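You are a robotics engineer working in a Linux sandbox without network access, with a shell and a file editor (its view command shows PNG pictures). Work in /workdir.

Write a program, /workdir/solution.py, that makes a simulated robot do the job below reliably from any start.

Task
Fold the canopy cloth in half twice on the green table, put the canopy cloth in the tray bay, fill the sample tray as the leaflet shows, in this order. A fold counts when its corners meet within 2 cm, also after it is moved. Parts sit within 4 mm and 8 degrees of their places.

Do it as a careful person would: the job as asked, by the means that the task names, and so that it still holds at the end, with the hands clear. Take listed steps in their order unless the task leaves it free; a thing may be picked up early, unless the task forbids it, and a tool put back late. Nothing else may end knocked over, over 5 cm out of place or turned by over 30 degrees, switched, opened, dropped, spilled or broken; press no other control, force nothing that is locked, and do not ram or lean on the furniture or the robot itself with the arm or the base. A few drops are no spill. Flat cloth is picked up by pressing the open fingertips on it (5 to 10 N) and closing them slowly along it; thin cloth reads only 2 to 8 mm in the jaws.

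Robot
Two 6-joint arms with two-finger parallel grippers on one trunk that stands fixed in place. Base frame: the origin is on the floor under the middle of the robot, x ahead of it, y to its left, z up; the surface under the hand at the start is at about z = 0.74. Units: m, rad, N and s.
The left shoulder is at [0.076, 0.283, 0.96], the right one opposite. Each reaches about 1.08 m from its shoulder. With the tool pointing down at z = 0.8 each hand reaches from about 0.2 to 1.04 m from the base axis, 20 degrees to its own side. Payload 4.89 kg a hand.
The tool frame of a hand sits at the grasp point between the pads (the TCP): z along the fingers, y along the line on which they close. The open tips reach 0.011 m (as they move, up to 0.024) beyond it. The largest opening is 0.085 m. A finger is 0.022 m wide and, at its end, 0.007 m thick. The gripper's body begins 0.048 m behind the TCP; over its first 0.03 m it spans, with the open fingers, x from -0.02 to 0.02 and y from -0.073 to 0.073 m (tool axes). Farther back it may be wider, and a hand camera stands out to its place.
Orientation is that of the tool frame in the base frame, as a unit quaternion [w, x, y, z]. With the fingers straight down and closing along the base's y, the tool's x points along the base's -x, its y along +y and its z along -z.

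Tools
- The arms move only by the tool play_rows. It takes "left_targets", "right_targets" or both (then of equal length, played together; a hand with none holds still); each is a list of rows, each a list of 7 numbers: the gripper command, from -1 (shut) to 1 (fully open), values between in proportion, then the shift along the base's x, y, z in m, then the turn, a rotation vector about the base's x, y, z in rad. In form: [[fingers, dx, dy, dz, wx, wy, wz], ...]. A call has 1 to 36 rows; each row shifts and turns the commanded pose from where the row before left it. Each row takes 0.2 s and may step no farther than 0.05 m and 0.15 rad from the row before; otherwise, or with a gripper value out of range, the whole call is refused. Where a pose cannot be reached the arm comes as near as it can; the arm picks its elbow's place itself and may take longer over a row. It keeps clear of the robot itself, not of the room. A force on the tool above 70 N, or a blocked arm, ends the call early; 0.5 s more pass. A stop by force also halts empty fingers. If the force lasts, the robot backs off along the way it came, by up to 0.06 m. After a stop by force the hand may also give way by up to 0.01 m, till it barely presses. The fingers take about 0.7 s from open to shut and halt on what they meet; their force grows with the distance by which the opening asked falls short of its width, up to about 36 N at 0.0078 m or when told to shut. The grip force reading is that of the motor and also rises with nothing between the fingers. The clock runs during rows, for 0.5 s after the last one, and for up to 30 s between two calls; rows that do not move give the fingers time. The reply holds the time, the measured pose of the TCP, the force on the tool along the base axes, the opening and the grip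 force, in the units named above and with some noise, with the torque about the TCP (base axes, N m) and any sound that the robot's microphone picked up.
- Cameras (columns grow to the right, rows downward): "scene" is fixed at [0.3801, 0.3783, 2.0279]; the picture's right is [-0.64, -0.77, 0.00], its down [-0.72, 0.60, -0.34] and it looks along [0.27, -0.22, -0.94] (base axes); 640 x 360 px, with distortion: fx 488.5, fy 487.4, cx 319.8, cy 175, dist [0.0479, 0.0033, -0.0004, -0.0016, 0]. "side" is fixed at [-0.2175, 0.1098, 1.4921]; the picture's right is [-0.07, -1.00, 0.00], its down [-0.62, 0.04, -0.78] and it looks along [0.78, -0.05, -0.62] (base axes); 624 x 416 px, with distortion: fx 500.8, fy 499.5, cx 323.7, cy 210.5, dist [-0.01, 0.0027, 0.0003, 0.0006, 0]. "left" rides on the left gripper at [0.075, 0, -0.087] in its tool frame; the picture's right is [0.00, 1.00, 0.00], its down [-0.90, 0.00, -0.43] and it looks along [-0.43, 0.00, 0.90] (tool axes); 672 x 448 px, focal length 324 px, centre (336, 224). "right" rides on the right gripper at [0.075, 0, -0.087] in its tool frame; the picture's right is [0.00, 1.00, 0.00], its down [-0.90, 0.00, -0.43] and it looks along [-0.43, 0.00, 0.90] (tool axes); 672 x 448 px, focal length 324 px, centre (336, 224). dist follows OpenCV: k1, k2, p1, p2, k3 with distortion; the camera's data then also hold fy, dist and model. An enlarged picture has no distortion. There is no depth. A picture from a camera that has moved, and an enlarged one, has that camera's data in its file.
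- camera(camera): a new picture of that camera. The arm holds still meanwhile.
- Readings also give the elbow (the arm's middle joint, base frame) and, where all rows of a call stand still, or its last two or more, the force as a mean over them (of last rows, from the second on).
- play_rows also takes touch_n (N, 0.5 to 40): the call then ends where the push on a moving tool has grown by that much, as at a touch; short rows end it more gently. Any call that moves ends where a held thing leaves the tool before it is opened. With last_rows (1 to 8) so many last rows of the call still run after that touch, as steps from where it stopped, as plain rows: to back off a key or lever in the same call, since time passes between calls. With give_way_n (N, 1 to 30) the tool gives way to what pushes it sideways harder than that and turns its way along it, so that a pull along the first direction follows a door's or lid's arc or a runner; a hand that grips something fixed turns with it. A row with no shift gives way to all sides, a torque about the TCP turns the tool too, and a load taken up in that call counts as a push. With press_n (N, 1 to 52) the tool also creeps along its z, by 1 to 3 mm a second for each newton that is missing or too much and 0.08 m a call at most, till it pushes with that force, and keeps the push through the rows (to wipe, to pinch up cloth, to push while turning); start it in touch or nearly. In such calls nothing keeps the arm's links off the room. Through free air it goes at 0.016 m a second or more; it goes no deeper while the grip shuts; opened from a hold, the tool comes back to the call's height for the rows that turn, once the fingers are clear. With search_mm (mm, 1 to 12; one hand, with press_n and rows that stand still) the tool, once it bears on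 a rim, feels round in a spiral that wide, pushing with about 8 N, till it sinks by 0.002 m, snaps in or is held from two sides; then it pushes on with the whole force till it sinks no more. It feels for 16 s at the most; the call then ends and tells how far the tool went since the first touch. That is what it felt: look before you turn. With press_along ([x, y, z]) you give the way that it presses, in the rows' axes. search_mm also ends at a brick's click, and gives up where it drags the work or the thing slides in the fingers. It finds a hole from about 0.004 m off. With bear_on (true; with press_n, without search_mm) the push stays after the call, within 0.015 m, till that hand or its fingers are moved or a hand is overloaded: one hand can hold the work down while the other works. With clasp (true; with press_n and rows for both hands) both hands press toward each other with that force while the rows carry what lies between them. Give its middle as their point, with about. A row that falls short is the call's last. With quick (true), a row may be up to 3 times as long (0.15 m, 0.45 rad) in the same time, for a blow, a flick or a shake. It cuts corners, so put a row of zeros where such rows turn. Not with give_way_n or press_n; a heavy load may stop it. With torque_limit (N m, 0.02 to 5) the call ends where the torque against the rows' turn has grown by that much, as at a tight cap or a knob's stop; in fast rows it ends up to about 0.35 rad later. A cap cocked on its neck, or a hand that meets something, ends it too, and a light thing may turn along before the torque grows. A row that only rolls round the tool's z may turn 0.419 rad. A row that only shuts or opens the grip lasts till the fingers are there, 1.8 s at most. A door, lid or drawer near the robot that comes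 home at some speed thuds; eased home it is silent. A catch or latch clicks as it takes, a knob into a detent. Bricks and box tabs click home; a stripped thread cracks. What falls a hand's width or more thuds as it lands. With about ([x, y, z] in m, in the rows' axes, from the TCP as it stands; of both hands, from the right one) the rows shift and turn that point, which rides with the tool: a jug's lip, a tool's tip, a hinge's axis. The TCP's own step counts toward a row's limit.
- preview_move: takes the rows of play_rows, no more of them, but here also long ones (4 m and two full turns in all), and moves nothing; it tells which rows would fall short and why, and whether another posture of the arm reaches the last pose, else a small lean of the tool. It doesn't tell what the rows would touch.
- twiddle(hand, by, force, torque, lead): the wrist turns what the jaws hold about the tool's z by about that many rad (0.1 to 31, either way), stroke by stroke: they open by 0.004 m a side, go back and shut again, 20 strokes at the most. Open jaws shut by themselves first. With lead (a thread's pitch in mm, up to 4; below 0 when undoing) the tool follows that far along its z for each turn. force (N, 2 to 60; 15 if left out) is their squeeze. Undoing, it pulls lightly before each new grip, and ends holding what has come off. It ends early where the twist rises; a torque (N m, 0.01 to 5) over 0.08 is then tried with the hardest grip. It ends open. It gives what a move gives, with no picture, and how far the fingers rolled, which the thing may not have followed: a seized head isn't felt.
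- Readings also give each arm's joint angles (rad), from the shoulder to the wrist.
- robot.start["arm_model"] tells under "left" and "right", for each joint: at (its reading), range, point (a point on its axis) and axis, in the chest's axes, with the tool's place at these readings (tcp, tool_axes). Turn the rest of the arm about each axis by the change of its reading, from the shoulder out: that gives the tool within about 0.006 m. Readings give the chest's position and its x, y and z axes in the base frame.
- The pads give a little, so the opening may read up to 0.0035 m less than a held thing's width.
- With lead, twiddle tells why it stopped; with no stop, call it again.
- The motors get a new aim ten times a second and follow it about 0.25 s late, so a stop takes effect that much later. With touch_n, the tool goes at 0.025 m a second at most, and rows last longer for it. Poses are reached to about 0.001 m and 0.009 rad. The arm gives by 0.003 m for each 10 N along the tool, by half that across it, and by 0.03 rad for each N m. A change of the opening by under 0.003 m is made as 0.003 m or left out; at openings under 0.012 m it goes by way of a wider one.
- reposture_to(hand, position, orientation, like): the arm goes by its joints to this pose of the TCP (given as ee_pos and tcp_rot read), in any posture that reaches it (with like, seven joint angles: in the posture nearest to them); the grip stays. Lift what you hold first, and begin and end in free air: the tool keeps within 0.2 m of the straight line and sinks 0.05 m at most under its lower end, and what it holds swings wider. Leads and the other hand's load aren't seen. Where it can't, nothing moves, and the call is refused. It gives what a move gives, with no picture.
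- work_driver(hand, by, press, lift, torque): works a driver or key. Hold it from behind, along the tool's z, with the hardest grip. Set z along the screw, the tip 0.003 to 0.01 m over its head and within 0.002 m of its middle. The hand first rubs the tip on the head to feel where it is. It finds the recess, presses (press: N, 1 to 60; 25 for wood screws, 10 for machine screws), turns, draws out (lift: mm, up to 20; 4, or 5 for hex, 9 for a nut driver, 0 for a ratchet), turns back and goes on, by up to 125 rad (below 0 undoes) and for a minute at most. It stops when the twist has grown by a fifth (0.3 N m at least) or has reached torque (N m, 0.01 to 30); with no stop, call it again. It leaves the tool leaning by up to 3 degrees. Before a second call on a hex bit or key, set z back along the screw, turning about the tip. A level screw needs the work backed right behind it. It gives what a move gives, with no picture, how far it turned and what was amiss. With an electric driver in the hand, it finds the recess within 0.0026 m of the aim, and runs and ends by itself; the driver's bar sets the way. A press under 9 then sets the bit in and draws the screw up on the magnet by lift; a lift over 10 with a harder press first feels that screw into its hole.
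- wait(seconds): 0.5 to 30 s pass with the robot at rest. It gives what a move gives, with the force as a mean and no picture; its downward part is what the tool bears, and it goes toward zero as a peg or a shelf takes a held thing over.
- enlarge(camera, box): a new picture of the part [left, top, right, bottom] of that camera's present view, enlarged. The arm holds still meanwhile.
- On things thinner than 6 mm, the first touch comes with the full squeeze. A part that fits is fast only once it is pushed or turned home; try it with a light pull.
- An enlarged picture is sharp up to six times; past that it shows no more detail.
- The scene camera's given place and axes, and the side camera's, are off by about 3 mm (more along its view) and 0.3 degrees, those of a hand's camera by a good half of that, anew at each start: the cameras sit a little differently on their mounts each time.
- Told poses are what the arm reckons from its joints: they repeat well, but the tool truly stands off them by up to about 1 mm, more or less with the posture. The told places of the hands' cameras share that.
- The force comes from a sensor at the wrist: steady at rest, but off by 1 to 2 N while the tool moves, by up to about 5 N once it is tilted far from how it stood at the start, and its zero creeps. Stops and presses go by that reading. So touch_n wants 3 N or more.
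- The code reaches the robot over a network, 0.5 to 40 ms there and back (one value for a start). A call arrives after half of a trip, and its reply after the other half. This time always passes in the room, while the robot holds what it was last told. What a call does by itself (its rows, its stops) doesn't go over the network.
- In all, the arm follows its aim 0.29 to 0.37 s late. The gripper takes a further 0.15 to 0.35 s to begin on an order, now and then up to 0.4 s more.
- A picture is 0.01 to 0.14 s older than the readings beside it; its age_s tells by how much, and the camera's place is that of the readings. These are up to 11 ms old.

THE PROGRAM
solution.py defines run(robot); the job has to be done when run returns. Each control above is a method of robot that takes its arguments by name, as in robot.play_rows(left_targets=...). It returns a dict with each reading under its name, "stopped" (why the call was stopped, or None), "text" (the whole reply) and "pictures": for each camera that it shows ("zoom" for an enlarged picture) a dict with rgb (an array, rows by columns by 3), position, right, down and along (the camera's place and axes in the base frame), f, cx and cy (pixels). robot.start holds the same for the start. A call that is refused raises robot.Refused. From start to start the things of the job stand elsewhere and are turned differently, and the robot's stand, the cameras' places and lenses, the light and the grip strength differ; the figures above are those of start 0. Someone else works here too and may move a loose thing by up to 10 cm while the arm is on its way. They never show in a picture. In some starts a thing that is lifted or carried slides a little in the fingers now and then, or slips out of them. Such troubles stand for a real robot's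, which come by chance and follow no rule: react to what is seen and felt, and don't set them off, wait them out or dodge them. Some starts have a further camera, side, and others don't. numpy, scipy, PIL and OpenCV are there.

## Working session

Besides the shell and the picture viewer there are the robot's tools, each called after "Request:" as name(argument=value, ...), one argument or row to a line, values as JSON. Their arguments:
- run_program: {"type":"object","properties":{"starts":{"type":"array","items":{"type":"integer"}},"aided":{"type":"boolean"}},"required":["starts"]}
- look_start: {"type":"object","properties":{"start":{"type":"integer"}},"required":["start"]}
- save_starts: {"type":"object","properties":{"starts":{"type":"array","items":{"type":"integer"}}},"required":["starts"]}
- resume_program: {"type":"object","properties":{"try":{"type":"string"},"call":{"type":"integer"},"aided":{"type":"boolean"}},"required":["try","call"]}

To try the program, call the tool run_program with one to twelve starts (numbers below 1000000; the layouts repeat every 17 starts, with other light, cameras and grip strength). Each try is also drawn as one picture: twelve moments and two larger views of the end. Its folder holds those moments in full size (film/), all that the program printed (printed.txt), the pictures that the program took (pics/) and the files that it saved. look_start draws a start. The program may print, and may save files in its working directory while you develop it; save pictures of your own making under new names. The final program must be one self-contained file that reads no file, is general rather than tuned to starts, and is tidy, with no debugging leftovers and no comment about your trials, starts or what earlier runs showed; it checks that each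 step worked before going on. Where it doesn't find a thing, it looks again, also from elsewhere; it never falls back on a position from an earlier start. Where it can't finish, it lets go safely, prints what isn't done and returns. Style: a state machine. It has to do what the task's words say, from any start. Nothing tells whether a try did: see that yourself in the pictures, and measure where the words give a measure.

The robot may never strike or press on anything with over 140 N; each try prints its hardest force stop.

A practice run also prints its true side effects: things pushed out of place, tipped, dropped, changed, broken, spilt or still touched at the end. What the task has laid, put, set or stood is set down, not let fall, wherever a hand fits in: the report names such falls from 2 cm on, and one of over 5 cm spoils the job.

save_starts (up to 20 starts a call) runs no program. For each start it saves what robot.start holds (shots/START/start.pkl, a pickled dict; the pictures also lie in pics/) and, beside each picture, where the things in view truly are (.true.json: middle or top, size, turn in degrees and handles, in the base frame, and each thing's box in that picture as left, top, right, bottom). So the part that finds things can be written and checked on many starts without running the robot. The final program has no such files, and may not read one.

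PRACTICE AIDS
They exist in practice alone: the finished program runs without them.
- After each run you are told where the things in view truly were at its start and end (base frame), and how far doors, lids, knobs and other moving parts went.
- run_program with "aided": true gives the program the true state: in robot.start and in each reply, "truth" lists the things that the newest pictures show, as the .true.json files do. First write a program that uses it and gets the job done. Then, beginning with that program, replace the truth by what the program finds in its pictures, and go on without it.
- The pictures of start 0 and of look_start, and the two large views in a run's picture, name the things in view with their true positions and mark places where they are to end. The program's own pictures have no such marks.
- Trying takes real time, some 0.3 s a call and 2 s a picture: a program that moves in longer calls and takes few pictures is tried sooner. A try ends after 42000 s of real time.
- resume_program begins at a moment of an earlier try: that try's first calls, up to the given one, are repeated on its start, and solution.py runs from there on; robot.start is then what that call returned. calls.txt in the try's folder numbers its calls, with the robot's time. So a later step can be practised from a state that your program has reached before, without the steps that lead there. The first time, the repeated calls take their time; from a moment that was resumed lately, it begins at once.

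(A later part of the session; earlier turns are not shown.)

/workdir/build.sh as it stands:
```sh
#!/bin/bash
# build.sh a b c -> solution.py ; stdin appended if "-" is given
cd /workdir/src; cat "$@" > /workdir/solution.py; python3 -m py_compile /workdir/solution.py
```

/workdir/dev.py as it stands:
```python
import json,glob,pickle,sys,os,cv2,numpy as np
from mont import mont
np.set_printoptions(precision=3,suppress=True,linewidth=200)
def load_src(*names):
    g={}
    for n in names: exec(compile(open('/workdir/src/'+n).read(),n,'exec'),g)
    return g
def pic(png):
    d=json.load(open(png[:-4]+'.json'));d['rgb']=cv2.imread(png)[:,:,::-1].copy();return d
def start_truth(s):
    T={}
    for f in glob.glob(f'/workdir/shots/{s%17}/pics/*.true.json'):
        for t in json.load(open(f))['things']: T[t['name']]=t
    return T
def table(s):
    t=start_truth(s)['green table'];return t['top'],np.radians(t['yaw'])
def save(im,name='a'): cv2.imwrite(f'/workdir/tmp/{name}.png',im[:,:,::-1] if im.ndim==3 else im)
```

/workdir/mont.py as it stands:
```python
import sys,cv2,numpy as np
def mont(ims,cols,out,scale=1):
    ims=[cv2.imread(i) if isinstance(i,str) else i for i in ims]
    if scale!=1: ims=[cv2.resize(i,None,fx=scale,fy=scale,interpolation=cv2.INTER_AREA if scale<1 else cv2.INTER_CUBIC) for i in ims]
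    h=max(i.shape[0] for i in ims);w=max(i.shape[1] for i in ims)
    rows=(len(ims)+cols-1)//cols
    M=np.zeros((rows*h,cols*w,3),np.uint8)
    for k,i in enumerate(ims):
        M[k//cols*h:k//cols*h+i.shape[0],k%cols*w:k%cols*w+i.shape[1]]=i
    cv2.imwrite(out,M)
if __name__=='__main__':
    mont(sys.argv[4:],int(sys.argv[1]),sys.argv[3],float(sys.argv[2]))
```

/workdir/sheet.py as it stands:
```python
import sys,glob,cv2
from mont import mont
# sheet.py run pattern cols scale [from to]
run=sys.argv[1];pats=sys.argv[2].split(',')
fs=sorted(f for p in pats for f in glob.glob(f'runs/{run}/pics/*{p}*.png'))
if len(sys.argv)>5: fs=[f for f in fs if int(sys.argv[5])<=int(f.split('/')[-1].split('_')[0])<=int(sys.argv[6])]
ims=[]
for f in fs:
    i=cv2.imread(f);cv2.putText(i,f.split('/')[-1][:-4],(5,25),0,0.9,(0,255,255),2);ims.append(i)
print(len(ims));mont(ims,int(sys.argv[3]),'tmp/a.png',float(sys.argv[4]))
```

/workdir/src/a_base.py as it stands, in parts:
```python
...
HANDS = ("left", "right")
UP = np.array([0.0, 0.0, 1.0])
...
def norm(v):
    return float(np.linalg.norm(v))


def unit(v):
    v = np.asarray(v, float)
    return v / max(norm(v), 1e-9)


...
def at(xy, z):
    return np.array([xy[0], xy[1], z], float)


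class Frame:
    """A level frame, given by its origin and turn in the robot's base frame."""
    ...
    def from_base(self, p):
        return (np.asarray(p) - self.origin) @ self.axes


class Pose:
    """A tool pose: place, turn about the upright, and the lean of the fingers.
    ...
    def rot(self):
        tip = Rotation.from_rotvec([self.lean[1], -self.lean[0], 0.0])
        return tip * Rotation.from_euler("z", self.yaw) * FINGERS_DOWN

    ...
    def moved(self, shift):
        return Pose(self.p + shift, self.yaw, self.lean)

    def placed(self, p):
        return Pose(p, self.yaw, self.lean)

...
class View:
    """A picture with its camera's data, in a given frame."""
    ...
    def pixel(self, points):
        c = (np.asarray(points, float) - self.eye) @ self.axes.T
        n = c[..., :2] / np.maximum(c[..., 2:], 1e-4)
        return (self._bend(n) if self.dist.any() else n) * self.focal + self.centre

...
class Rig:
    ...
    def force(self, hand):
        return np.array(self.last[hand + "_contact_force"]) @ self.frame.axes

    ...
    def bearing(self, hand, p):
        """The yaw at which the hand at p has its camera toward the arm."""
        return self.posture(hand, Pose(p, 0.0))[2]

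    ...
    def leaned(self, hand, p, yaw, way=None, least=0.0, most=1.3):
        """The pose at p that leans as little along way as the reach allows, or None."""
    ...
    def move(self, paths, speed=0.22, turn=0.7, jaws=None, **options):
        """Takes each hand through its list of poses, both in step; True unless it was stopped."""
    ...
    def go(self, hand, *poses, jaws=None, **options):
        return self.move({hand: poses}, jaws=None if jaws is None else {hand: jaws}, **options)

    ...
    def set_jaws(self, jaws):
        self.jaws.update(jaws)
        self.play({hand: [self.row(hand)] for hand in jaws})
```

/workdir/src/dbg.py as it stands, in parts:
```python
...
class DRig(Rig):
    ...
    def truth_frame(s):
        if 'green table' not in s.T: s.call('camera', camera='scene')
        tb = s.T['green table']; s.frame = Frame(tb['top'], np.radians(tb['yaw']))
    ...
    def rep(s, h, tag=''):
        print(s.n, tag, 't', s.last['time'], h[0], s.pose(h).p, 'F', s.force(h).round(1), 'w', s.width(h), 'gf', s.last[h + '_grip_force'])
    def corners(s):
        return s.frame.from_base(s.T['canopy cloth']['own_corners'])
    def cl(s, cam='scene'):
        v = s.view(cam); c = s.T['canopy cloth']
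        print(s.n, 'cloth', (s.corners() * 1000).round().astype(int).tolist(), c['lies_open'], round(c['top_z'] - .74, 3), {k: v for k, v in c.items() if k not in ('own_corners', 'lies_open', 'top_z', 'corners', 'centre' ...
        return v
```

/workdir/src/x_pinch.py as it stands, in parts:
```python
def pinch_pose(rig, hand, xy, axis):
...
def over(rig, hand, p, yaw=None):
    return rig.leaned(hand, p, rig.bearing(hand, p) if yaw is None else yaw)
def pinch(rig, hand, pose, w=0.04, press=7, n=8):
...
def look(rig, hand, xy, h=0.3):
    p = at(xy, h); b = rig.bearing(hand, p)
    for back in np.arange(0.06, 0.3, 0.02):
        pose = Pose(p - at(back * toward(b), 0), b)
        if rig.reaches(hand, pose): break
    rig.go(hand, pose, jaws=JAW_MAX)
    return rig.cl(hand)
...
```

Request:
run_program(
  starts=[0,1,2,5,6,16],
  aided=true,
)

```text
start 0: the program ran to its end; ended at 54 s after 25 calls; force stops 0; side effects: none; picture: runs/007_start0/film.png
truly, at the start (base frame, m): canopy cloth middle [0.931, 0.224, 0.753], its own corners [[0.91, 0.359, 0.752], [0.917, 0.258, 0.741], [0.978, 0.168, 0.741], [1.018, 0.222, 0.75]], 32% lying open; green table top [0.919, 0.156, 0.74], turned -135.0 degrees; tray bay top [0.742, 0.015, 0.745], turned -135.0 degrees; red sample handle middle [0.691, -0.185, 0.779], turned -102.0 degrees; black sample handle middle [0.507, -0.157, 0.779], turned 111.0 degrees; blue sample handle middle [0.427, -0.041, 0.779], turned 53.0 degrees; yellow sample handle middle [0.56, -0.097, 0.779], turned -43.0 degrees; black sample runner middle [0.375, 0.048, 0.762], turned 74.0 degrees; white sample runner middle [0.483, 0.016, 0.762], turned 166.0 degrees; brown sample knob middle [0.313, -0.018, 0.759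], turned 105.0 degrees; pink sample knob middle [0.65, -0.121, 0.759], turned -32.0 degrees; brown sample ferrule middle [0.441, 0.044, 0.767], turned 25.0 degrees; gold sample ferrule middle [0.764, -0.296, 0.767], turned -16.0 degrees; silver sample finial middle [0.507, -0.034, 0.755], turned 59.0 degrees; teal sample finial middle [0.649, -0.273, 0.755], turned 65.0 degrees; sample tray middle [0.677, 0.08, 0.752], turned -135.0 degrees
truly, at the end (base frame, m): canopy cloth middle [0.88, 0.383, 0.746], its own corners [[0.769, 0.267, 0.757], [0.823, 0.424, 0.77], [1.018, 0.407, 0.745], [0.811, 0.34, 0.752]], 38% lying open; green table top [0.919, 0.156, 0.74], turned -135.0 degrees; tray bay top [0.742, 0.015, 0.745], turned -135.0 degrees; red sample handle middle [0.691, -0.185, 0.779], turned -102.0 degrees; black sample handle middle [0.507, -0.157, 0.779], turned 111.0 degrees; blue sample handle middle [0.427, -0.041, 0.779], turned 53.0 degrees; yellow sample handle middle [0.56, -0.097, 0.779], turned -43.0 degrees; black sample runner middle [0.375, 0.048, 0.762], turned 74.0 degrees; white sample runner middle [0.483, 0.016, 0.762], turned 166.0 degrees; brown sample knob middle [0.313, -0.018, 0.759], turned 105.0 degrees; pink sample knob middle [0.65, -0.121, 0.759], turned -32.0 degrees; brown sample ferrule middle [0.441, 0.044, 0.767], turned 25.0 degrees; gold sample ferrule middle [0.764, -0.296, 0.767], turned -16.0 degrees; silver sample finial middle [0.507, -0.034, 0.755], turned 59.0 degrees; teal sample finial middle [0.649, -0.273, 0.755], turned 65.0 degrees; sample tray middle [0.677, 0.08, 0.752], turned -135.0 degrees
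2 cloth [[-137, -150, 12], [-71, -74, 1], [-50, 33, 1], [-117, 23, 10]] 0.32 0.045 {}
5 touch t 6.2 l [-0.118 -0.123  0.026] F [-0.  -0.6  1.3] w 0.0403 gf 0.1
6 pinch t 14.7 l [-0.118 -0.122  0.027] F [-0.2  1.1  7.3] w 0.0057 gf 5.6
7 lift t 16.2 l [-0.117 -0.124  0.04 ] F [-0.8 -0.4 -0.6] w 0.0023 gf 35.8
13 cloth [[-273, -157, 13], [-144, -243, 12], [6, -201, 12], [-219, -156, 1]] 0.39 0.029 {}
16 touch t 34.2 l [-0.026 -0.193  0.024] F [-0.4 -0.1  1. ] w 0.0403 gf 0.6
17 pinch t 39.7 l [-0.027 -0.192  0.025] F [ 2.  -2.3  7.8] w 0.0017 gf 35.8
18 lift t 40.6 l [-0.026 -0.194  0.039] F [ 0.6 -0.3 -0.5] w 0.0017 gf 35.9
24 cloth [[28, -185, 17], [-122, -257, 30], [-247, -107, 5], [-54, -206, 12]] 0.38 0.03 {}
1385.0380964279175 1587.491054534912

start 1: the program ran to its end; ended at 53 s after 25 calls; force stops 0; side effects: none; picture: runs/007_start1/film.png
truly, at the start (base frame, m): canopy cloth middle [0.894, 0.279, 0.75], its own corners [[0.94, 0.423, 0.741], [0.911, 0.308, 0.741], [0.862, 0.171, 0.741], [0.956, 0.26, 0.741]], 37% lying open; green table top [0.919, 0.156, 0.74], turned -135.0 degrees; tray bay top [0.742, 0.015, 0.745], turned -135.0 degrees; red sample handle middle [0.708, -0.326, 0.779], turned 13.0 degrees; black sample handle middle [0.495, -0.184, 0.779], turned 140.0 degrees; blue sample handle middle [0.667, -0.123, 0.779], turned 35.0 degrees; yellow sample handle middle [0.576, -0.25, 0.779], turned 110.0 degrees; black sample runner middle [0.432, 0.114, 0.762], turned 174.0 degrees; white sample runner middle [0.371, -0.073, 0.762], turned -55.0 degrees; brown sample knob middle [0.557, -0.134, 0.759], turned -137.0 degrees; pink sample knob middle [0.467, 0.048, 0.759], turned -140.0 degrees; brown sample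 ferrule middle [0.621, -0.095, 0.767], turned -1.0 degrees; gold sample ferrule middle [0.402, 0.034, 0.767], turned 88.0 degrees; silver sample finial middle [0.547, 0.011, 0.755], turned 144.0 degrees; teal sample finial middle [0.522, -0.085, 0.755], turned -75.0 degrees; sample tray middle [0.677, 0.08, 0.752], turned -135.0 degrees
truly, at the end (base frame, m): canopy cloth middle [0.859, 0.407, 0.746], its own corners [[0.713, 0.326, 0.751], [0.813, 0.321, 0.751], [1.009, 0.412, 0.746], [0.783, 0.394, 0.742]], 41% lying open; green table top [0.919, 0.156, 0.74], turned -135.0 degrees; tray bay top [0.742, 0.015, 0.745], turned -135.0 degrees; red sample handle middle [0.708, -0.326, 0.779], turned 13.0 degrees; black sample handle middle [0.495, -0.184, 0.779], turned 140.0 degrees; blue sample handle middle [0.667, -0.123, 0.779], turned 35.0 degrees; yellow sample handle middle [0.576, -0.25, 0.779], turned 110.0 degrees; black sample runner middle [0.432, 0.114, 0.762], turned 174.0 degrees; white sample runner middle [0.371, -0.073, 0.762], turned -55.0 degrees; brown sample knob middle [0.557, -0.134, 0.759], turned -137.0 degrees; pink sample knob middle [0.467, 0.048, 0.759], turned -140.0 degrees; brown sample ferrule middle [0.621, -0.095, 0.767], turned -1.0 degrees; gold sample ferrule middle [0.402, 0.034, 0.767], turned 88.0 degrees; silver sample finial middle [0.547, 0.011, 0.755], turned 144.0 degrees; teal sample finial middle [0.522, -0.085, 0.755], turned -75.0 degrees; leaflet middle [0.952, -0.099, 0.873], turned -141.0 degrees
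2 cloth [[-204, -174, 1], [-102, -113, 1], [30, -51, 1], [-100, -47, 1]] 0.37 0.045 {}
5 touch t 6.4 l [-0.175 -0.159  0.024] F [0.3 0.1 2.2] w 0.04 gf 0.2
6 pinch t 15.8 l [-0.175 -0.158  0.025] F [ 0.3 -0.   7. ] w 0.004 gf 3.0
7 lift t 17.2 l [-0.174 -0.159  0.039] F [ 0.2 -0.2 -0.6] w 0.0016 gf 29.8
13 cloth [[-287, -153, 9], [-122, -291, 2], [65, -175, 5], [-156, -221, 1]] 0.52 0.027 {}
16 touch t 34.3 l [ 0.032 -0.175  0.022] F [-0.2 -0.2  2.2] w 0.0404 gf 0.5
17 pinch t 38.8 l [ 0.032 -0.174  0.024] F [ 1.2 -0.1  6.5] w 0.0084 gf 16.9
18 lift t 39.7 l [ 0.032 -0.176  0.04 ] F [ 0.1  0.1 -0.1] w 0.0084 gf 16.4
24 cloth [[25, -266, 11], [-42, -192, 11], [-245, -117, 6], [-72, -264, 2]] 0.41 0.024 {}
1385.7889511585236 1561.6306374073029

start 2: the program ran to its end; ended at 16 s after 7 calls; force stops 0; side effects: none; picture: runs/007_start2/film.png
truly, at the start (base frame, m): canopy cloth middle [0.812, 0.187, 0.758], its own corners [[0.752, 0.297, 0.741], [0.803, 0.202, 0.741], [0.852, 0.159, 0.744], [0.78, 0.227, 0.777]], 22% lying open; green table top [0.94, 0.11, 0.74], turned -90.0 degrees; tray bay top [0.914, -0.115, 0.745], turned -90.0 degrees; red sample handle middle [0.966, -0.292, 0.779], turned 33.0 degrees; black sample handle middle [1.07, -0.321, 0.779], turned 177.0 degrees; blue sample handle middle [0.992, -0.394, 0.779], turned 81.0 degrees; yellow sample handle middle [0.712, -0.413, 0.779], turned 16.0 degrees; black sample runner middle [0.806, -0.362, 0.762], turned 131.0 degrees; white sample runner middle [0.638, -0.364, 0.762], turned -137.0 degrees; brown sample knob middle [0.685, -0.294, 0.759], turned -52.0 degrees; pink sample knob middle [0.755, -0.285, 0.759], turned 39.0 degrees; brown sample ferrule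 middle [0.883, -0.44, 0.767], turned 124.0 degrees; gold sample ferrule middle [0.872, -0.396, 0.767], turned -61.0 degrees; silver sample finial middle [0.906, -0.305, 0.755], turned 160.0 degrees; teal sample finial middle [0.809, -0.267, 0.755], turned 100.0 degrees; sample tray middle [0.822, -0.115, 0.752], turned -90.0 degrees
truly, at the end (base frame, m): canopy cloth middle [0.808, 0.193, 0.754], its own corners [[0.749, 0.292, 0.741], [0.801, 0.206, 0.741], [0.852, 0.16, 0.745], [0.77, 0.218, 0.761]], 23% lying open; green table top [0.94, 0.11, 0.74], turned -90.0 degrees; tray bay top [0.914, -0.115, 0.745], turned -90.0 degrees; red sample handle middle [0.966, -0.292, 0.779], turned 33.0 degrees; black sample handle middle [1.07, -0.321, 0.779], turned 177.0 degrees; blue sample handle middle [0.992, -0.394, 0.779], turned 81.0 degrees; yellow sample handle middle [0.712, -0.413, 0.779], turned 16.0 degrees; black sample runner middle [0.806, -0.362, 0.762], turned 131.0 degrees; white sample runner middle [0.638, -0.364, 0.762], turned -137.0 degrees; brown sample knob middle [0.685, -0.294, 0.759], turned -52.0 degrees; pink sample knob middle [0.755, -0.285, 0.759], turned 39.0 degrees; brown sample ferrule middle [0.883, -0.44, 0.767], turned 124.0 degrees; gold sample ferrule middle [0.872, -0.396, 0.767], turned -61.0 degrees; silver sample finial middle [0.906, -0.305, 0.755], turned 160.0 degrees; teal sample finial middle [0.809, -0.267, 0.755], turned 100.0 degrees; sample tray middle [0.822, -0.115, 0.752], turned -90.0 degrees
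2 cloth [[-187, -188, 1], [-92, -137, 1], [-49, -88, 4], [-117, -160, 37]] 0.22 0.058 {}
5 touch t 6.1 l [-0.158 -0.172  0.025] F [-0.2 -0.2  1.6] w 0.0399 gf 0.1
6 pinch t 15.4 l [-0.158 -0.172  0.027] F [-1.5  0.1  6. ] w 0.0061 gf 4.0
  ! 7 stopped in row 1 (left hand): the held thing left the tool; the commanded pose is now the measured one
7 lift t 16.4 l [-0.157 -0.172  0.039] F [0.  0.1 0. ] w 0.0 gf 24.4
1385.5039749145508 1457.105304479599

start 5: the program ran to its end; ended at 49 s after 25 calls; force stops 0; side effects: none; picture: runs/007_start5/film.png
truly, at the start (base frame, m): canopy cloth middle [0.959, 0.318, 0.757], its own corners [[0.966, 0.44, 0.755], [0.948, 0.347, 0.74], [0.988, 0.199, 0.741], [1.022, 0.279, 0.741]], 25% lying open; green table top [0.919, 0.226, 0.74], turned -135.0 degrees; tray bay top [0.742, 0.086, 0.745], turned -135.0 degrees; red sample handle middle [0.66, -0.118, 0.779], turned -19.0 degrees; black sample handle middle [0.615, -0.228, 0.779], turned -118.0 degrees; blue sample handle middle [0.512, -0.061, 0.779], turned 170.0 degrees; yellow sample handle middle [0.813, -0.202, 0.779], turned 166.0 degrees; black sample runner middle [0.685, -0.054, 0.762], turned -63.0 degrees; white sample runner middle [0.337, 0.037, 0.762], turned 76.0 degrees; brown sample knob middle [0.436, 0.164, 0.759], turned 157.0 degrees; pink sample knob middle [0.475, 0.019, 0.759], turned -177.0 degrees; brown sample ferrule middle [0.77, -0.122, 0.767], turned 119.0 degrees; gold sample ferrule middle [0.62, -0.052, 0.767], turned 113.0 degrees; silver sample finial middle [0.557, 0.025, 0.755], turned -83.0 degrees; teal sample finial middle [0.543, 0.08, 0.755], turned -37.0 degrees; sample tray middle [0.677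, 0.151, 0.752], turned -135.0 degrees
truly, at the end (base frame, m): canopy cloth middle [0.91, 0.477, 0.748], its own corners [[0.798, 0.508, 0.741], [0.946, 0.438, 0.757], [1.0, 0.429, 0.741], [0.783, 0.443, 0.741]], 33% lying open; green table top [0.919, 0.226, 0.74], turned -135.0 degrees; tray bay top [0.742, 0.086, 0.745], turned -135.0 degrees; red sample handle middle [0.66, -0.118, 0.779], turned -19.0 degrees; black sample handle middle [0.615, -0.228, 0.779], turned -118.0 degrees; blue sample handle middle [0.512, -0.061, 0.779], turned 170.0 degrees; yellow sample handle middle [0.813, -0.202, 0.779], turned 166.0 degrees; black sample runner middle [0.685, -0.054, 0.762], turned -63.0 degrees; white sample runner middle [0.337, 0.037, 0.762], turned 76.0 degrees; brown sample knob middle [0.436, 0.164, 0.759], turned 157.0 degrees; pink sample knob middle [0.475, 0.019, 0.759], turned -177.0 degrees; brown sample ferrule middle [0.77, -0.122, 0.767], turned 119.0 degrees; gold sample ferrule middle [0.62, -0.052, 0.767], turned 113.0 degrees; silver sample finial middle [0.557, 0.025, 0.755], turned -83.0 degrees; teal sample finial middle [0.543, 0.08, 0.755], turned -37.0 degrees; leaflet middle [0.995, 0.003, 0.873], turned -133.0 degrees
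2 cloth [[-185, -118, 15], [-106, -65, 0], [-30, 68, 1], [-110, 35, 1]] 0.25 0.06 {}
5 touch t 6.2 l [-0.159 -0.096  0.026] F [0.1 0.3 1.2] w 0.0403 gf 0.1
6 pinch t 10.7 l [-0.16  -0.096  0.027] F [ 0.7 -0.8  7.5] w 0.0018 gf 15.9
7 lift t 11.5 l [-0.16  -0.096  0.039] F [-0.3  0.  -0.7] w 0.0018 gf 16.1
13 cloth [[-243, -112, 22], [-103, -309, 12], [4, -215, 1], [-146, -217, 1]] 0.45 0.029 {}
16 touch t 31.5 l [-0.029 -0.206  0.024] F [-0.2 -0.4  1.1] w 0.0403 gf 0.4
17 pinch t 34.9 l [-0.029 -0.206  0.026] F [-1.1  0.3  5.9] w 0.001 gf 27.9
18 lift t 35.8 l [-0.027 -0.207  0.039] F [-0.  -0.4 -0.6] w 0.001 gf 27.9
24 cloth [[-114, -285, 1], [-169, -131, 17], [-201, -86, 1], [-57, -250, 1]] 0.33 0.026 {}
1384.665631055832 1553.3344416618347

start 6: the program ran to its end; ended at 58 s after 25 calls; force stops 0; side effects: none; picture: runs/007_start6/film.png
truly, at the start (base frame, m): canopy cloth middle [0.784, 0.128, 0.756], its own corners [[0.689, 0.23, 0.755], [0.759, 0.154, 0.741], [0.863, 0.104, 0.741], [0.861, 0.183, 0.741]], 30% lying open; green table top [0.94, 0.06, 0.74], turned -90.0 degrees; tray bay top [0.914, -0.165, 0.745], turned -90.0 degrees; red sample handle middle [0.823, -0.316, 0.779], turned 77.0 degrees; black sample handle middle [0.977, -0.372, 0.779], turned 117.0 degrees; blue sample handle middle [1.109, -0.384, 0.779], turned 71.0 degrees; yellow sample handle middle [0.832, -0.481, 0.779], turned 143.0 degrees; black sample runner middle [0.872, -0.379, 0.762], turned -173.0 degrees; white sample runner middle [0.627, -0.341, 0.762], turned 176.0 degrees; brown sample knob middle [0.725, -0.351, 0.759], turned 71.0 degrees; pink sample knob middle [1.009, -0.44, 0.759], turned 51.0 degrees; brown sample ferrule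 middle [0.643, -0.446, 0.767], turned 158.0 degrees; gold sample ferrule middle [0.763, -0.453, 0.767], turned -124.0 degrees; silver sample finial middle [0.788, -0.394, 0.755], turned 73.0 degrees; teal sample finial middle [1.04, -0.327, 0.755], turned -17.0 degrees
truly, at the end (base frame, m): canopy cloth middle [0.764, 0.233, 0.753], its own corners [[0.769, 0.215, 0.741], [0.67, 0.248, 0.758], [0.733, 0.34, 0.751], [0.696, 0.153, 0.741]], 31% lying open; green table top [0.94, 0.06, 0.74], turned -90.0 degrees; tray bay top [0.914, -0.165, 0.745], turned -90.0 degrees; red sample handle middle [0.823, -0.316, 0.779], turned 77.0 degrees; black sample handle middle [0.977, -0.372, 0.779], turned 117.0 degrees; blue sample handle middle [1.109, -0.384, 0.779], turned 71.0 degrees; yellow sample handle middle [0.832, -0.481, 0.779], turned 143.0 degrees; black sample runner middle [0.872, -0.379, 0.762], turned -173.0 degrees; white sample runner middle [0.627, -0.341, 0.762], turned 176.0 degrees; brown sample knob middle [0.725, -0.351, 0.759], turned 71.0 degrees; pink sample knob middle [1.009, -0.44, 0.759], turned 51.0 degrees; brown sample ferrule middle [0.643, -0.446, 0.767], turned 158.0 degrees; gold sample ferrule middle [0.763, -0.453, 0.767], turned -124.0 degrees; silver sample finial middle [0.788, -0.394, 0.755], turned 73.0 degrees; teal sample finial middle [1.04, -0.327, 0.755], turned -17.0 degrees
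2 cloth [[-170, -251, 15], [-94, -181, 1], [-44, -77, 1], [-123, -79, 1]] 0.3 0.063 {}
5 touch t 6.4 l [-0.146 -0.228  0.025] F [-0.  -0.2  2. ] w 0.0401 gf 0.1
6 pinch t 15.1 l [-0.145 -0.228  0.026] F [1.3 0.5 6.9] w 0.0031 gf 3.2
7 lift t 16.7 l [-0.147 -0.229  0.04 ] F [-0.1  0.5 -0.3] w 0.0024 gf 33.0
13 cloth [[-281, -155, 9], [-128, -196, 1], [-14, -209, 4], [-56, -131, 1]] 0.35 0.031 {}
16 touch t 34.3 l [-0.047 -0.2    0.025] F [-0.1  0.3  2.4] w 0.0396 gf 0.2
17 pinch t 42.9 l [-0.046 -0.2    0.027] F [0.5 0.7 6.6] w 0.0031 gf 5.7
18 lift t 44.5 l [-0.046 -0.2    0.039] F [-0.1 -0.1 -0.3] w 0.0019 gf 32.9
24 cloth [[-155, -171, 1], [-188, -270, 18], [-280, -207, 11], [-93, -244, 1]] 0.31 0.038 {}
1385.2903409004211 1627.8962895870209

start 16: the program ran to its end; ended at 50 s after 25 calls; force stops 0; side effects: none; picture: runs/007_start16/film.png
truly, at the start (base frame, m): canopy cloth middle [0.856, 0.357, 0.768], its own corners [[0.902, 0.456, 0.741], [0.872, 0.356, 0.741], [0.859, 0.284, 0.758], [0.848, 0.375, 0.768]], 18% lying open; green table top [0.919, 0.156, 0.74], turned -135.0 degrees; tray bay top [0.742, 0.015, 0.745], turned -135.0 degrees; red sample handle middle [0.714, -0.298, 0.779], turned -30.0 degrees; black sample handle middle [0.761, -0.237, 0.779], turned -44.0 degrees; blue sample handle middle [0.596, -0.11, 0.779], turned 130.0 degrees; yellow sample handle middle [0.494, -0.04, 0.779], turned 11.0 degrees; black sample runner middle [0.446, -0.111, 0.762], turned 22.0 degrees; white sample runner middle [0.437, 0.074, 0.762], turned 102.0 degrees; brown sample knob middle [0.382, -0.059, 0.759], turned -112.0 degrees; pink sample knob middle [0.678, -0.223, 0.759], turned -121.0 degrees; brown sample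 ferrule middle [0.529, 0.011, 0.767], turned 102.0 degrees; gold sample ferrule middle [0.491, -0.136, 0.767], turned -121.0 degrees; silver sample finial middle [0.661, -0.154, 0.755], turned 119.0 degrees; teal sample finial middle [0.548, -0.22, 0.755], turned -91.0 degrees; sample tray middle [0.677, 0.08, 0.752], turned -135.0 degrees
truly, at the end (base frame, m): canopy cloth middle [0.936, 0.406, 0.752], its own corners [[0.91, 0.373, 0.747], [0.867, 0.407, 0.741], [1.036, 0.475, 0.749], [0.869, 0.367, 0.741]], 26% lying open; green table top [0.919, 0.156, 0.74], turned -135.0 degrees; tray bay top [0.742, 0.015, 0.745], turned -135.0 degrees; red sample handle middle [0.714, -0.298, 0.779], turned -30.0 degrees; black sample handle middle [0.761, -0.237, 0.779], turned -44.0 degrees; blue sample handle middle [0.596, -0.11, 0.779], turned 130.0 degrees; yellow sample handle middle [0.494, -0.04, 0.779], turned 11.0 degrees; black sample runner middle [0.446, -0.111, 0.762], turned 22.0 degrees; white sample runner middle [0.437, 0.074, 0.762], turned 102.0 degrees; brown sample knob middle [0.382, -0.059, 0.759], turned -112.0 degrees; pink sample knob middle [0.678, -0.223, 0.759], turned -121.0 degrees; brown sample ferrule middle [0.529, 0.011, 0.767], turned 102.0 degrees; gold sample ferrule middle [0.491, -0.136, 0.767], turned -121.0 degrees; silver sample finial middle [0.661, -0.154, 0.755], turned 119.0 degrees; teal sample finial middle [0.548, -0.22, 0.755], turned -91.0 degrees; sample tray middle [0.677, 0.08, 0.752], turned -135.0 degrees
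2 cloth [[-200, -224, 1], [-108, -175, 1], [-48, -133, 18], [-105, -205, 28]] 0.18 0.115 {}
5 touch t 5.8 l [-0.169 -0.212  0.025] F [ 0.4 -0.1  2.8] w 0.0403 gf 0.8
6 pinch t 9.1 l [-0.169 -0.212  0.027] F [ 1.  -0.7  6.4] w 0.002 gf 32.0
7 lift t 10.2 l [-0.168 -0.214  0.039] F [-0.3 -0.6  0.1] w 0.0017 gf 31.7
13 cloth [[-322, -124, 6], [-176, -204, 3], [-144, -275, 25], [-166, -156, 0]] 0.34 0.033 {}
16 touch t 27.9 l [-0.156 -0.244  0.024] F [ 1.  -0.6  2.4] w 0.0403 gf 0.3
17 pinch t 36.0 l [-0.155 -0.244  0.025] F [0.1 0.2 7.2] w 0.0023 gf 6.2
18 lift t 36.8 l [-0.155 -0.245  0.04 ] F [0.5 0.8 1.3] w 0.0023 gf 5.2
24 cloth [[-147, -160, 7], [-141, -214, 1], [-308, -143, 9], [-114, -185, 1]] 0.26 0.04 {}
1385.545742034912 1589.483050584793
```

```bash
cd /workdir; cat > kite.py <<'E'
from dev import *
globals().update(load_src('a_base.py'))
def items(pat,kind='zoom'):
    for run in sorted(glob.glob('runs/'+pat)):
        s=int(run.split('start')[-1].split('_')[0]);F=Frame(*table(s))
        log=pickle.load(open(run+'/log.pkl','rb'))
        fs=sorted(f for f in glob.glob(run+'/pics/*.png') if not os.path.basename(f).startswith('000'))
        for f,(n,tr,last) in zip(fs,log):
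            if kind not in f: continue
            c=[t for t in tr or [] if t['name']=='canopy cloth']
            yield f,View(pic(f),F),(F.from_base(c[0]['own_corners']) if c else None)
if __name__=='__main__':
    ims=[]
    for f,v,C in items(sys.argv[1]):
        im=v.rgb.copy()
        if C is not None:
          for k,p in enumerate(v.pixel(C)):
            p=tuple(int(x) for x in p);cv2.circle(im,p,5,(255,0,0),1);cv2.putText(im,str(k),(p[0]+5,p[1]),0,0.6,(255,255,0),1)
        cv2.putText(im,f[5:-4].replace('/pics',''),(5,20),0,0.6,(255,255,0),1)
        ims.append(im[:,:,::-1])
    mont(ims,int(sys.argv[2]),'tmp/a.png',float(sys.argv[3]))
E
python3 kite.py '007*' 6 0.5
```

```text
(no output)
```

View /workdir/tmp/a.png

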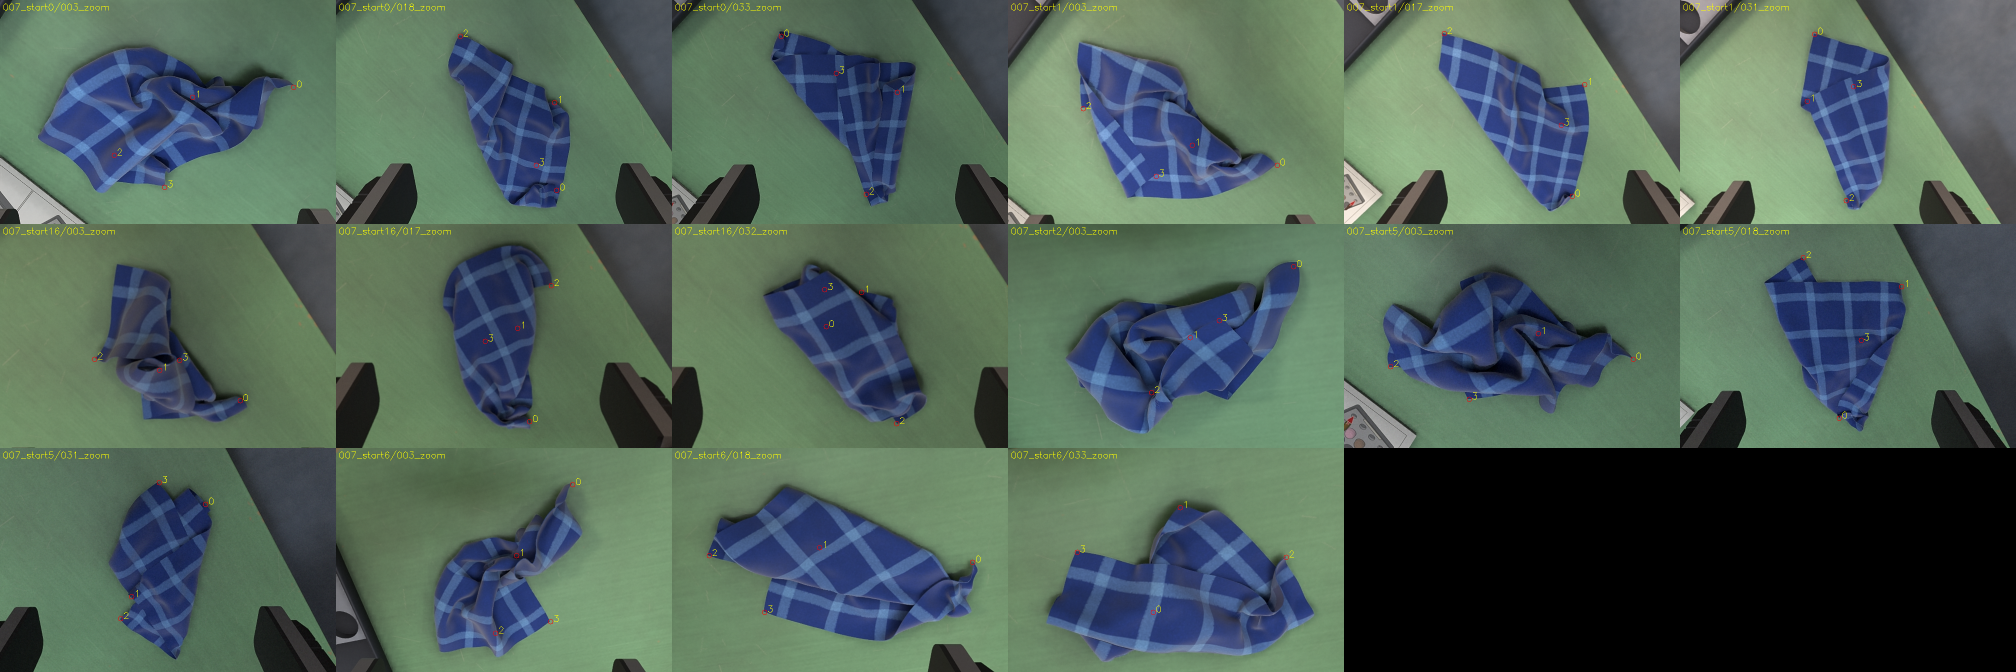

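```bash
cd /workdir
ls runs/007_start16/film; python3 mont.py 4 0.75 tmp/a.png runs/007_start16/film/*.png
```

```text
00_0s.png
01_6s.png
02_6s.png
03_14s.png
04_20s.png
05_27s.png
06_27s.png
07_36s.png
08_45s.png
09_50s.png
10_50s.png
11_50s.png
```

View /workdir/tmp/a.png

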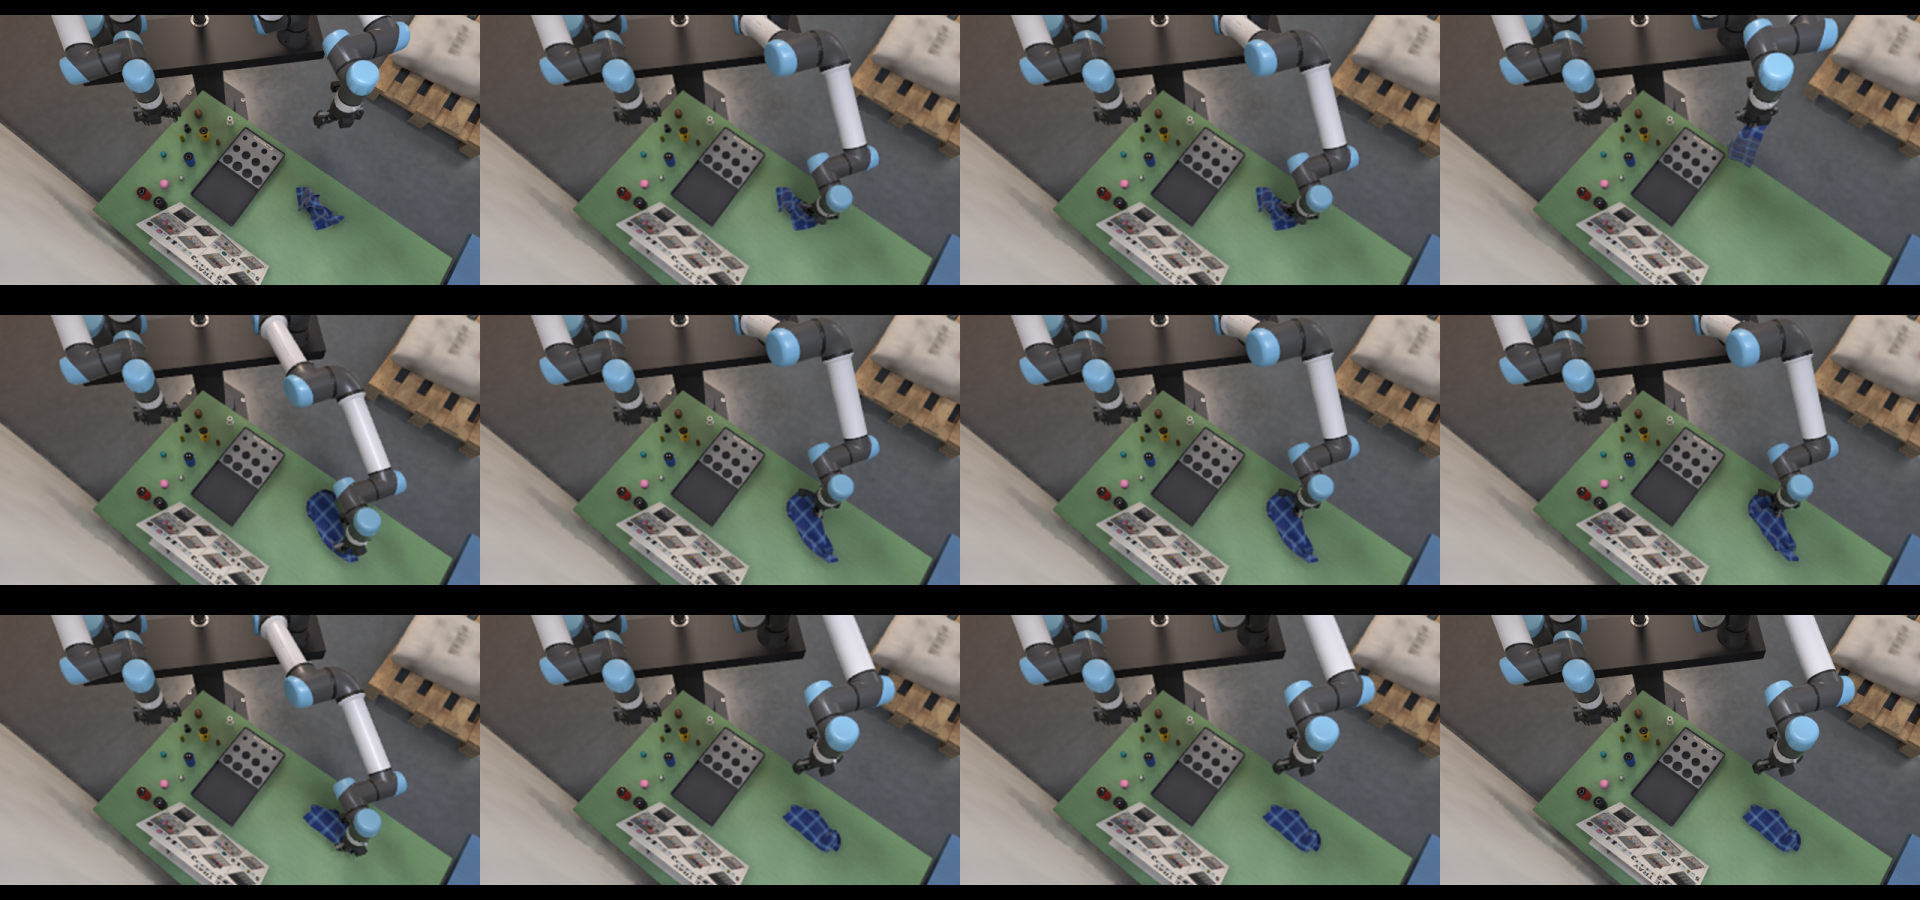

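```bash
cd /workdir; cat >> src/x_pinch.py <<'E'
import os
def start_no():
    return int(os.getcwd().split('start')[-1].split('_')[0].split('/')[0])
def held(rig, hand, p, yaw):
    """pose with fingertips at p, leaning about the jaw axis or toward the reach as needed"""
    pose = rig.leaned(hand, np.array(p) + 0.022 * UP, yaw)
    return pose.placed(np.array(p) - 0.022 * pose.rot.apply(UP))
def tip(rig, hand):
    q = rig.pose(hand); return q.p + 0.022 * q.rot.apply(UP)
def two(rig, pts, half, yaws, x0=-0.05, **k):
    return rig.move({h: [held(rig, h, [x0 + s * half, y, z], yaws[h]) for y, z in pts] for h, s in (('left', -1), ('right', 1))}, **k)
def stretch(rig):
    a, b = rig.pose('left'), rig.pose('right'); d = unit(b.p - a.p)
    rig.move({'left': [a.moved(-0.08 * d)], 'right': [b.moved(0.08 * d)]}, touch_n=4, speed=0.05)
    half = norm(tip(rig, 'left') - tip(rig, 'right')) / 2
    print('span', round(2 * half, 3), rig.force('left').round(1))
    return half
def park(rig):
    rig.go('right', rig.pose('right').moved(0.06 * UP), Pose([0.45, -0.35, 0.3], rig.bearing('right', [0.45, -0.35, 0.3])))
def inward(C, k):
    return unit(unit(C[(k + 1) % 4] - C[k])[:2] + unit(C[(k - 1) % 4] - C[k])[:2])
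E
./build.sh a_base.py dbg.py x_pinch.py - <<'E'
def run(robot):
    rig=DRig(robot);rig.truth_frame();print(os.getcwd())
    rig.cl()
    C=rig.corners()
    rig.go('left',over(rig,'left',[-0.16,-0.15,0.15]))
    for h,k,s in (('left',0,1),('right',1,-1)):
        pinch(rig,h,pinch_pose(rig,h,C[k][:2]+[s*0.026,-0.012],0.0),w=0.036)
    yaws={h:rig.pose(h).yaw for h in HANDS}
    two(rig,[(-0.15,0.1),(-0.27,0.29)],0.095,yaws)
    half=stretch(rig)-0.003
    rig.cl('side')
    two(rig,[(-0.32,0.28),(-0.26,0.24),(-0.08,0.07),(-0.02,0.015),(0.0,0.006)],half,yaws,speed=0.1)
    rig.cl('left')
    rig.set_jaws({'left':0.036,'right':0.036})
    two(rig,[(0.0,0.1)],half,yaws)
    park(rig)
    v=look(rig,'left',[-0.05,-0.12])
E
```

```text
(no output)
```

Request:
resume_program(
  try="runs/006_start13",
  call=31,
  aided=true,
)

```text
start 13: the program ran to its end; ended at 101 s after 20 calls; force stops 0; side effects: none; picture: runs/008_start13/film.png
truly, at the start (base frame, m): canopy cloth middle [0.786, 0.164, 0.755], its own corners [[0.693, 0.246, 0.75], [0.749, 0.184, 0.741], [0.86, 0.074, 0.741], [0.874, 0.23, 0.741]], 30% lying open; green table top [0.94, 0.11, 0.74], turned -90.0 degrees; tray bay top [0.914, -0.115, 0.745], turned -90.0 degrees; red sample handle middle [1.101, -0.28, 0.779], turned 7.0 degrees; black sample handle middle [0.761, -0.376, 0.779], turned -84.0 degrees; blue sample handle middle [0.839, -0.284, 0.779], turned -156.0 degrees; yellow sample handle middle [0.946, -0.316, 0.779], turned 156.0 degrees; black sample runner middle [0.92, -0.416, 0.762], turned 129.0 degrees; white sample runner middle [0.64, -0.269, 0.762], turned 38.0 degrees; brown sample knob middle [0.647, -0.419, 0.759], turned 22.0 degrees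; pink sample knob middle [1.031, -0.316, 0.759], turned 139.0 degrees; brown sample ferrule middle [0.866, -0.45, 0.767], turned -27.0 degrees; gold sample ferrule middle [0.767, -0.454, 0.767], turned 173.0 degrees; silver sample finial middle [0.703, -0.287, 0.755], turned 145.0 degrees; teal sample finial middle [0.848, -0.367, 0.755], turned 15.0 degrees; sample tray middle [0.822, -0.115, 0.752], turned -90.0 degrees
truly, at the end (base frame, m): canopy cloth middle [0.817, 0.157, 0.742], its own corners [[0.939, 0.298, 0.747], [0.966, 0.034, 0.741], [0.685, 0.012, 0.741], [0.674, 0.291, 0.741]], 94% lying open; green table top [0.94, 0.11, 0.74], turned -90.0 degrees; tray bay top [0.914, -0.115, 0.745], turned -90.0 degrees; red sample handle middle [1.101, -0.28, 0.779], turned 7.0 degrees; black sample handle middle [0.761, -0.376, 0.779], turned -84.0 degrees; blue sample handle middle [0.839, -0.284, 0.779], turned -156.0 degrees; yellow sample handle middle [0.946, -0.316, 0.779], turned 156.0 degrees; black sample runner middle [0.92, -0.416, 0.762], turned 129.0 degrees; white sample runner middle [0.64, -0.269, 0.762], turned 38.0 degrees; brown sample knob middle [0.647, -0.419, 0.759], turned 22.0 degrees; pink sample knob middle [1.031, -0.316, 0.759], turned 139.0 degrees; brown sample ferrule middle [0.866, -0.45, 0.767], turned -27.0 degrees; gold sample ferrule middle [0.767, -0.454, 0.767], turned 173.0 degrees; silver sample finial middle [0.703, -0.287, 0.755], turned 145.0 degrees; teal sample finial middle [0.848, -0.367, 0.755], turned 15.0 degrees; sample tray middle [0.822, -0.115, 0.752], turned -90.0 degrees
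/workdir/runs/008_start13
1 cloth [[-181, -124, 18], [83, -105, 1], [0, -235, 1], [-182, -273, 1]] 0.63 0.028 {}
4 touch t 57.3 l [-0.155 -0.135  0.025] F [ 0.6 -0.3  2.2] w 0.036 gf 0.3
5 pinch t 66.2 l [-0.155 -0.135  0.026] F [1.1 1.3 6.3] w 0.002 gf 12.8
6 lift t 67.1 l [-0.154 -0.137  0.04 ] F [ 0.3 -0.   0.2] w 0.002 gf 12.0
8 touch t 72.1 r [ 0.057 -0.117  0.024] F [-0.4 -0.4  1.6] w 0.0364 gf 0.3
9 pinch t 80.3 r [ 0.055 -0.117  0.025] F [-4.6 -0.4  6.8] w 0.0027 gf 6.1
10 lift t 81.2 r [ 0.057 -0.118  0.039] F [-6.6 -1.5 -0.3] w 0.0027 gf 5.0
span 0.209 [ 2.4 -0.   0.5]
13 cloth [[-174, -267, 284], [58, -246, 275], [86, -280, 55], [-178, -295, 48]] 0.16 0.298 {}
15 cloth [[-173, 3, 4], [56, 24, 1], [98, -255, 1], [-181, -266, 1]] 0.91 0.021 {}
20 cloth [[-188, -1, 7], [76, 26, 1], [98, -255, 1], [-181, -266, 1]] 0.94 0.012 {}
```

```bash
cd /workdir; ls runs; python3 sheet.py '008*' left,side 3 0.9 1 999
```

```text
002_start0
002_start4
003_start4
004_start4
005_start13
005_start14
005_start4
006_start13
007_start0
007_start1
007_start16
007_start2
007_start5
007_start6
008_start13
3
```

View /workdir/tmp/a.png

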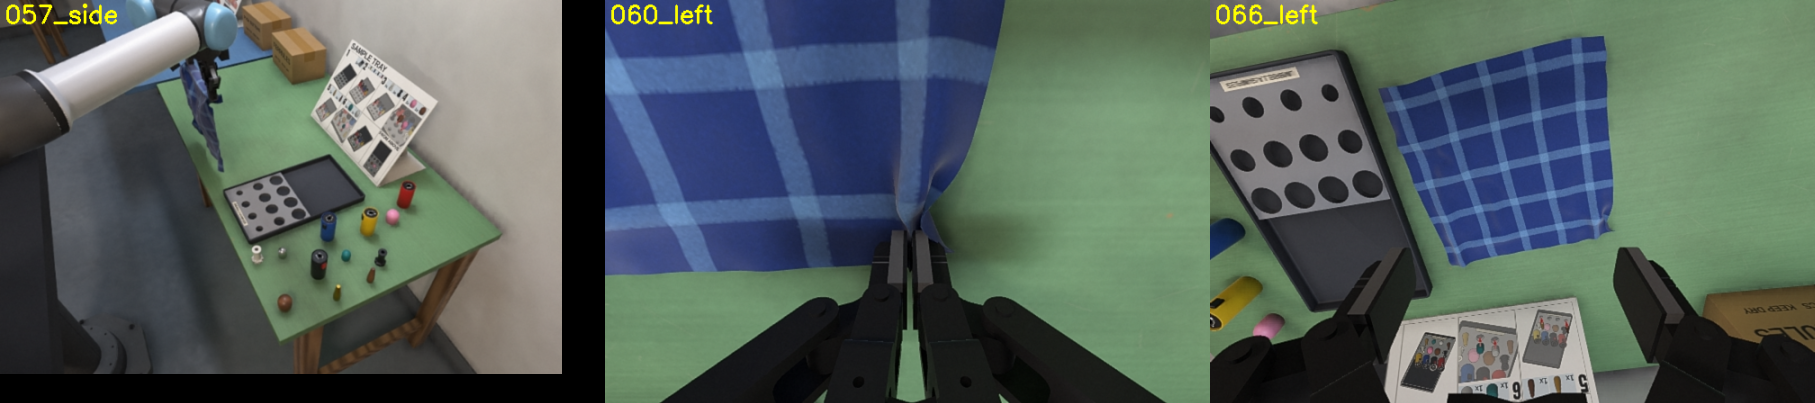

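```bash
cd /workdir
tail -2 runs/008_start13/calls.txt; ./build.sh a_base.py dbg.py x_pinch.py - <<'E'
def run(robot):
    rig=DRig(robot);rig.truth_frame()
    rig.cl()
    C=rig.corners()
    G={};E={}
    for h,k,j,s in (('left',0,3,1),('right',1,2,-1)):
        G[h]=C[k][:2]+[s*0.024,-0.004+s*0.002];E[h]=C[j][:2]+[s*0.03,0.004]
        pinch(rig,h,pinch_pose(rig,h,G[h],0.0),w=0.032,n=5)
        if h=='left': rig.go(h,rig.pose(h).moved([0.012,0,0]))
    yaws={h:rig.pose(h).yaw for h in HANDS}
    S={h:tip(rig,h)[:2] for h in HANDS}
    def pt(h,s,z): return held(rig,h,at(S[h]+s*(E[h]-S[h]),z),yaws[h])
    rig.move({h:[pt(h,s,z) for s,z in ((0.12,0.06),(0.3,0.1),(0.5,0.11),(0.7,0.09),(0.9,0.04),(1,0.012))] for h in HANDS},speed=0.1)
    rig.rep('left');rig.rep('right')
    rig.cl('left');rig.cl('side')
    rig.set_jaws({'left':0.036,'right':0.036})
    rig.move({h:[pt(h,1,0.1)] for h in HANDS})
    park(rig)
    v=look(rig,'left',[-0.05,-0.19],0.22)
E
```

```text
50 100.8 s play_rows
51 100.8 s camera
```

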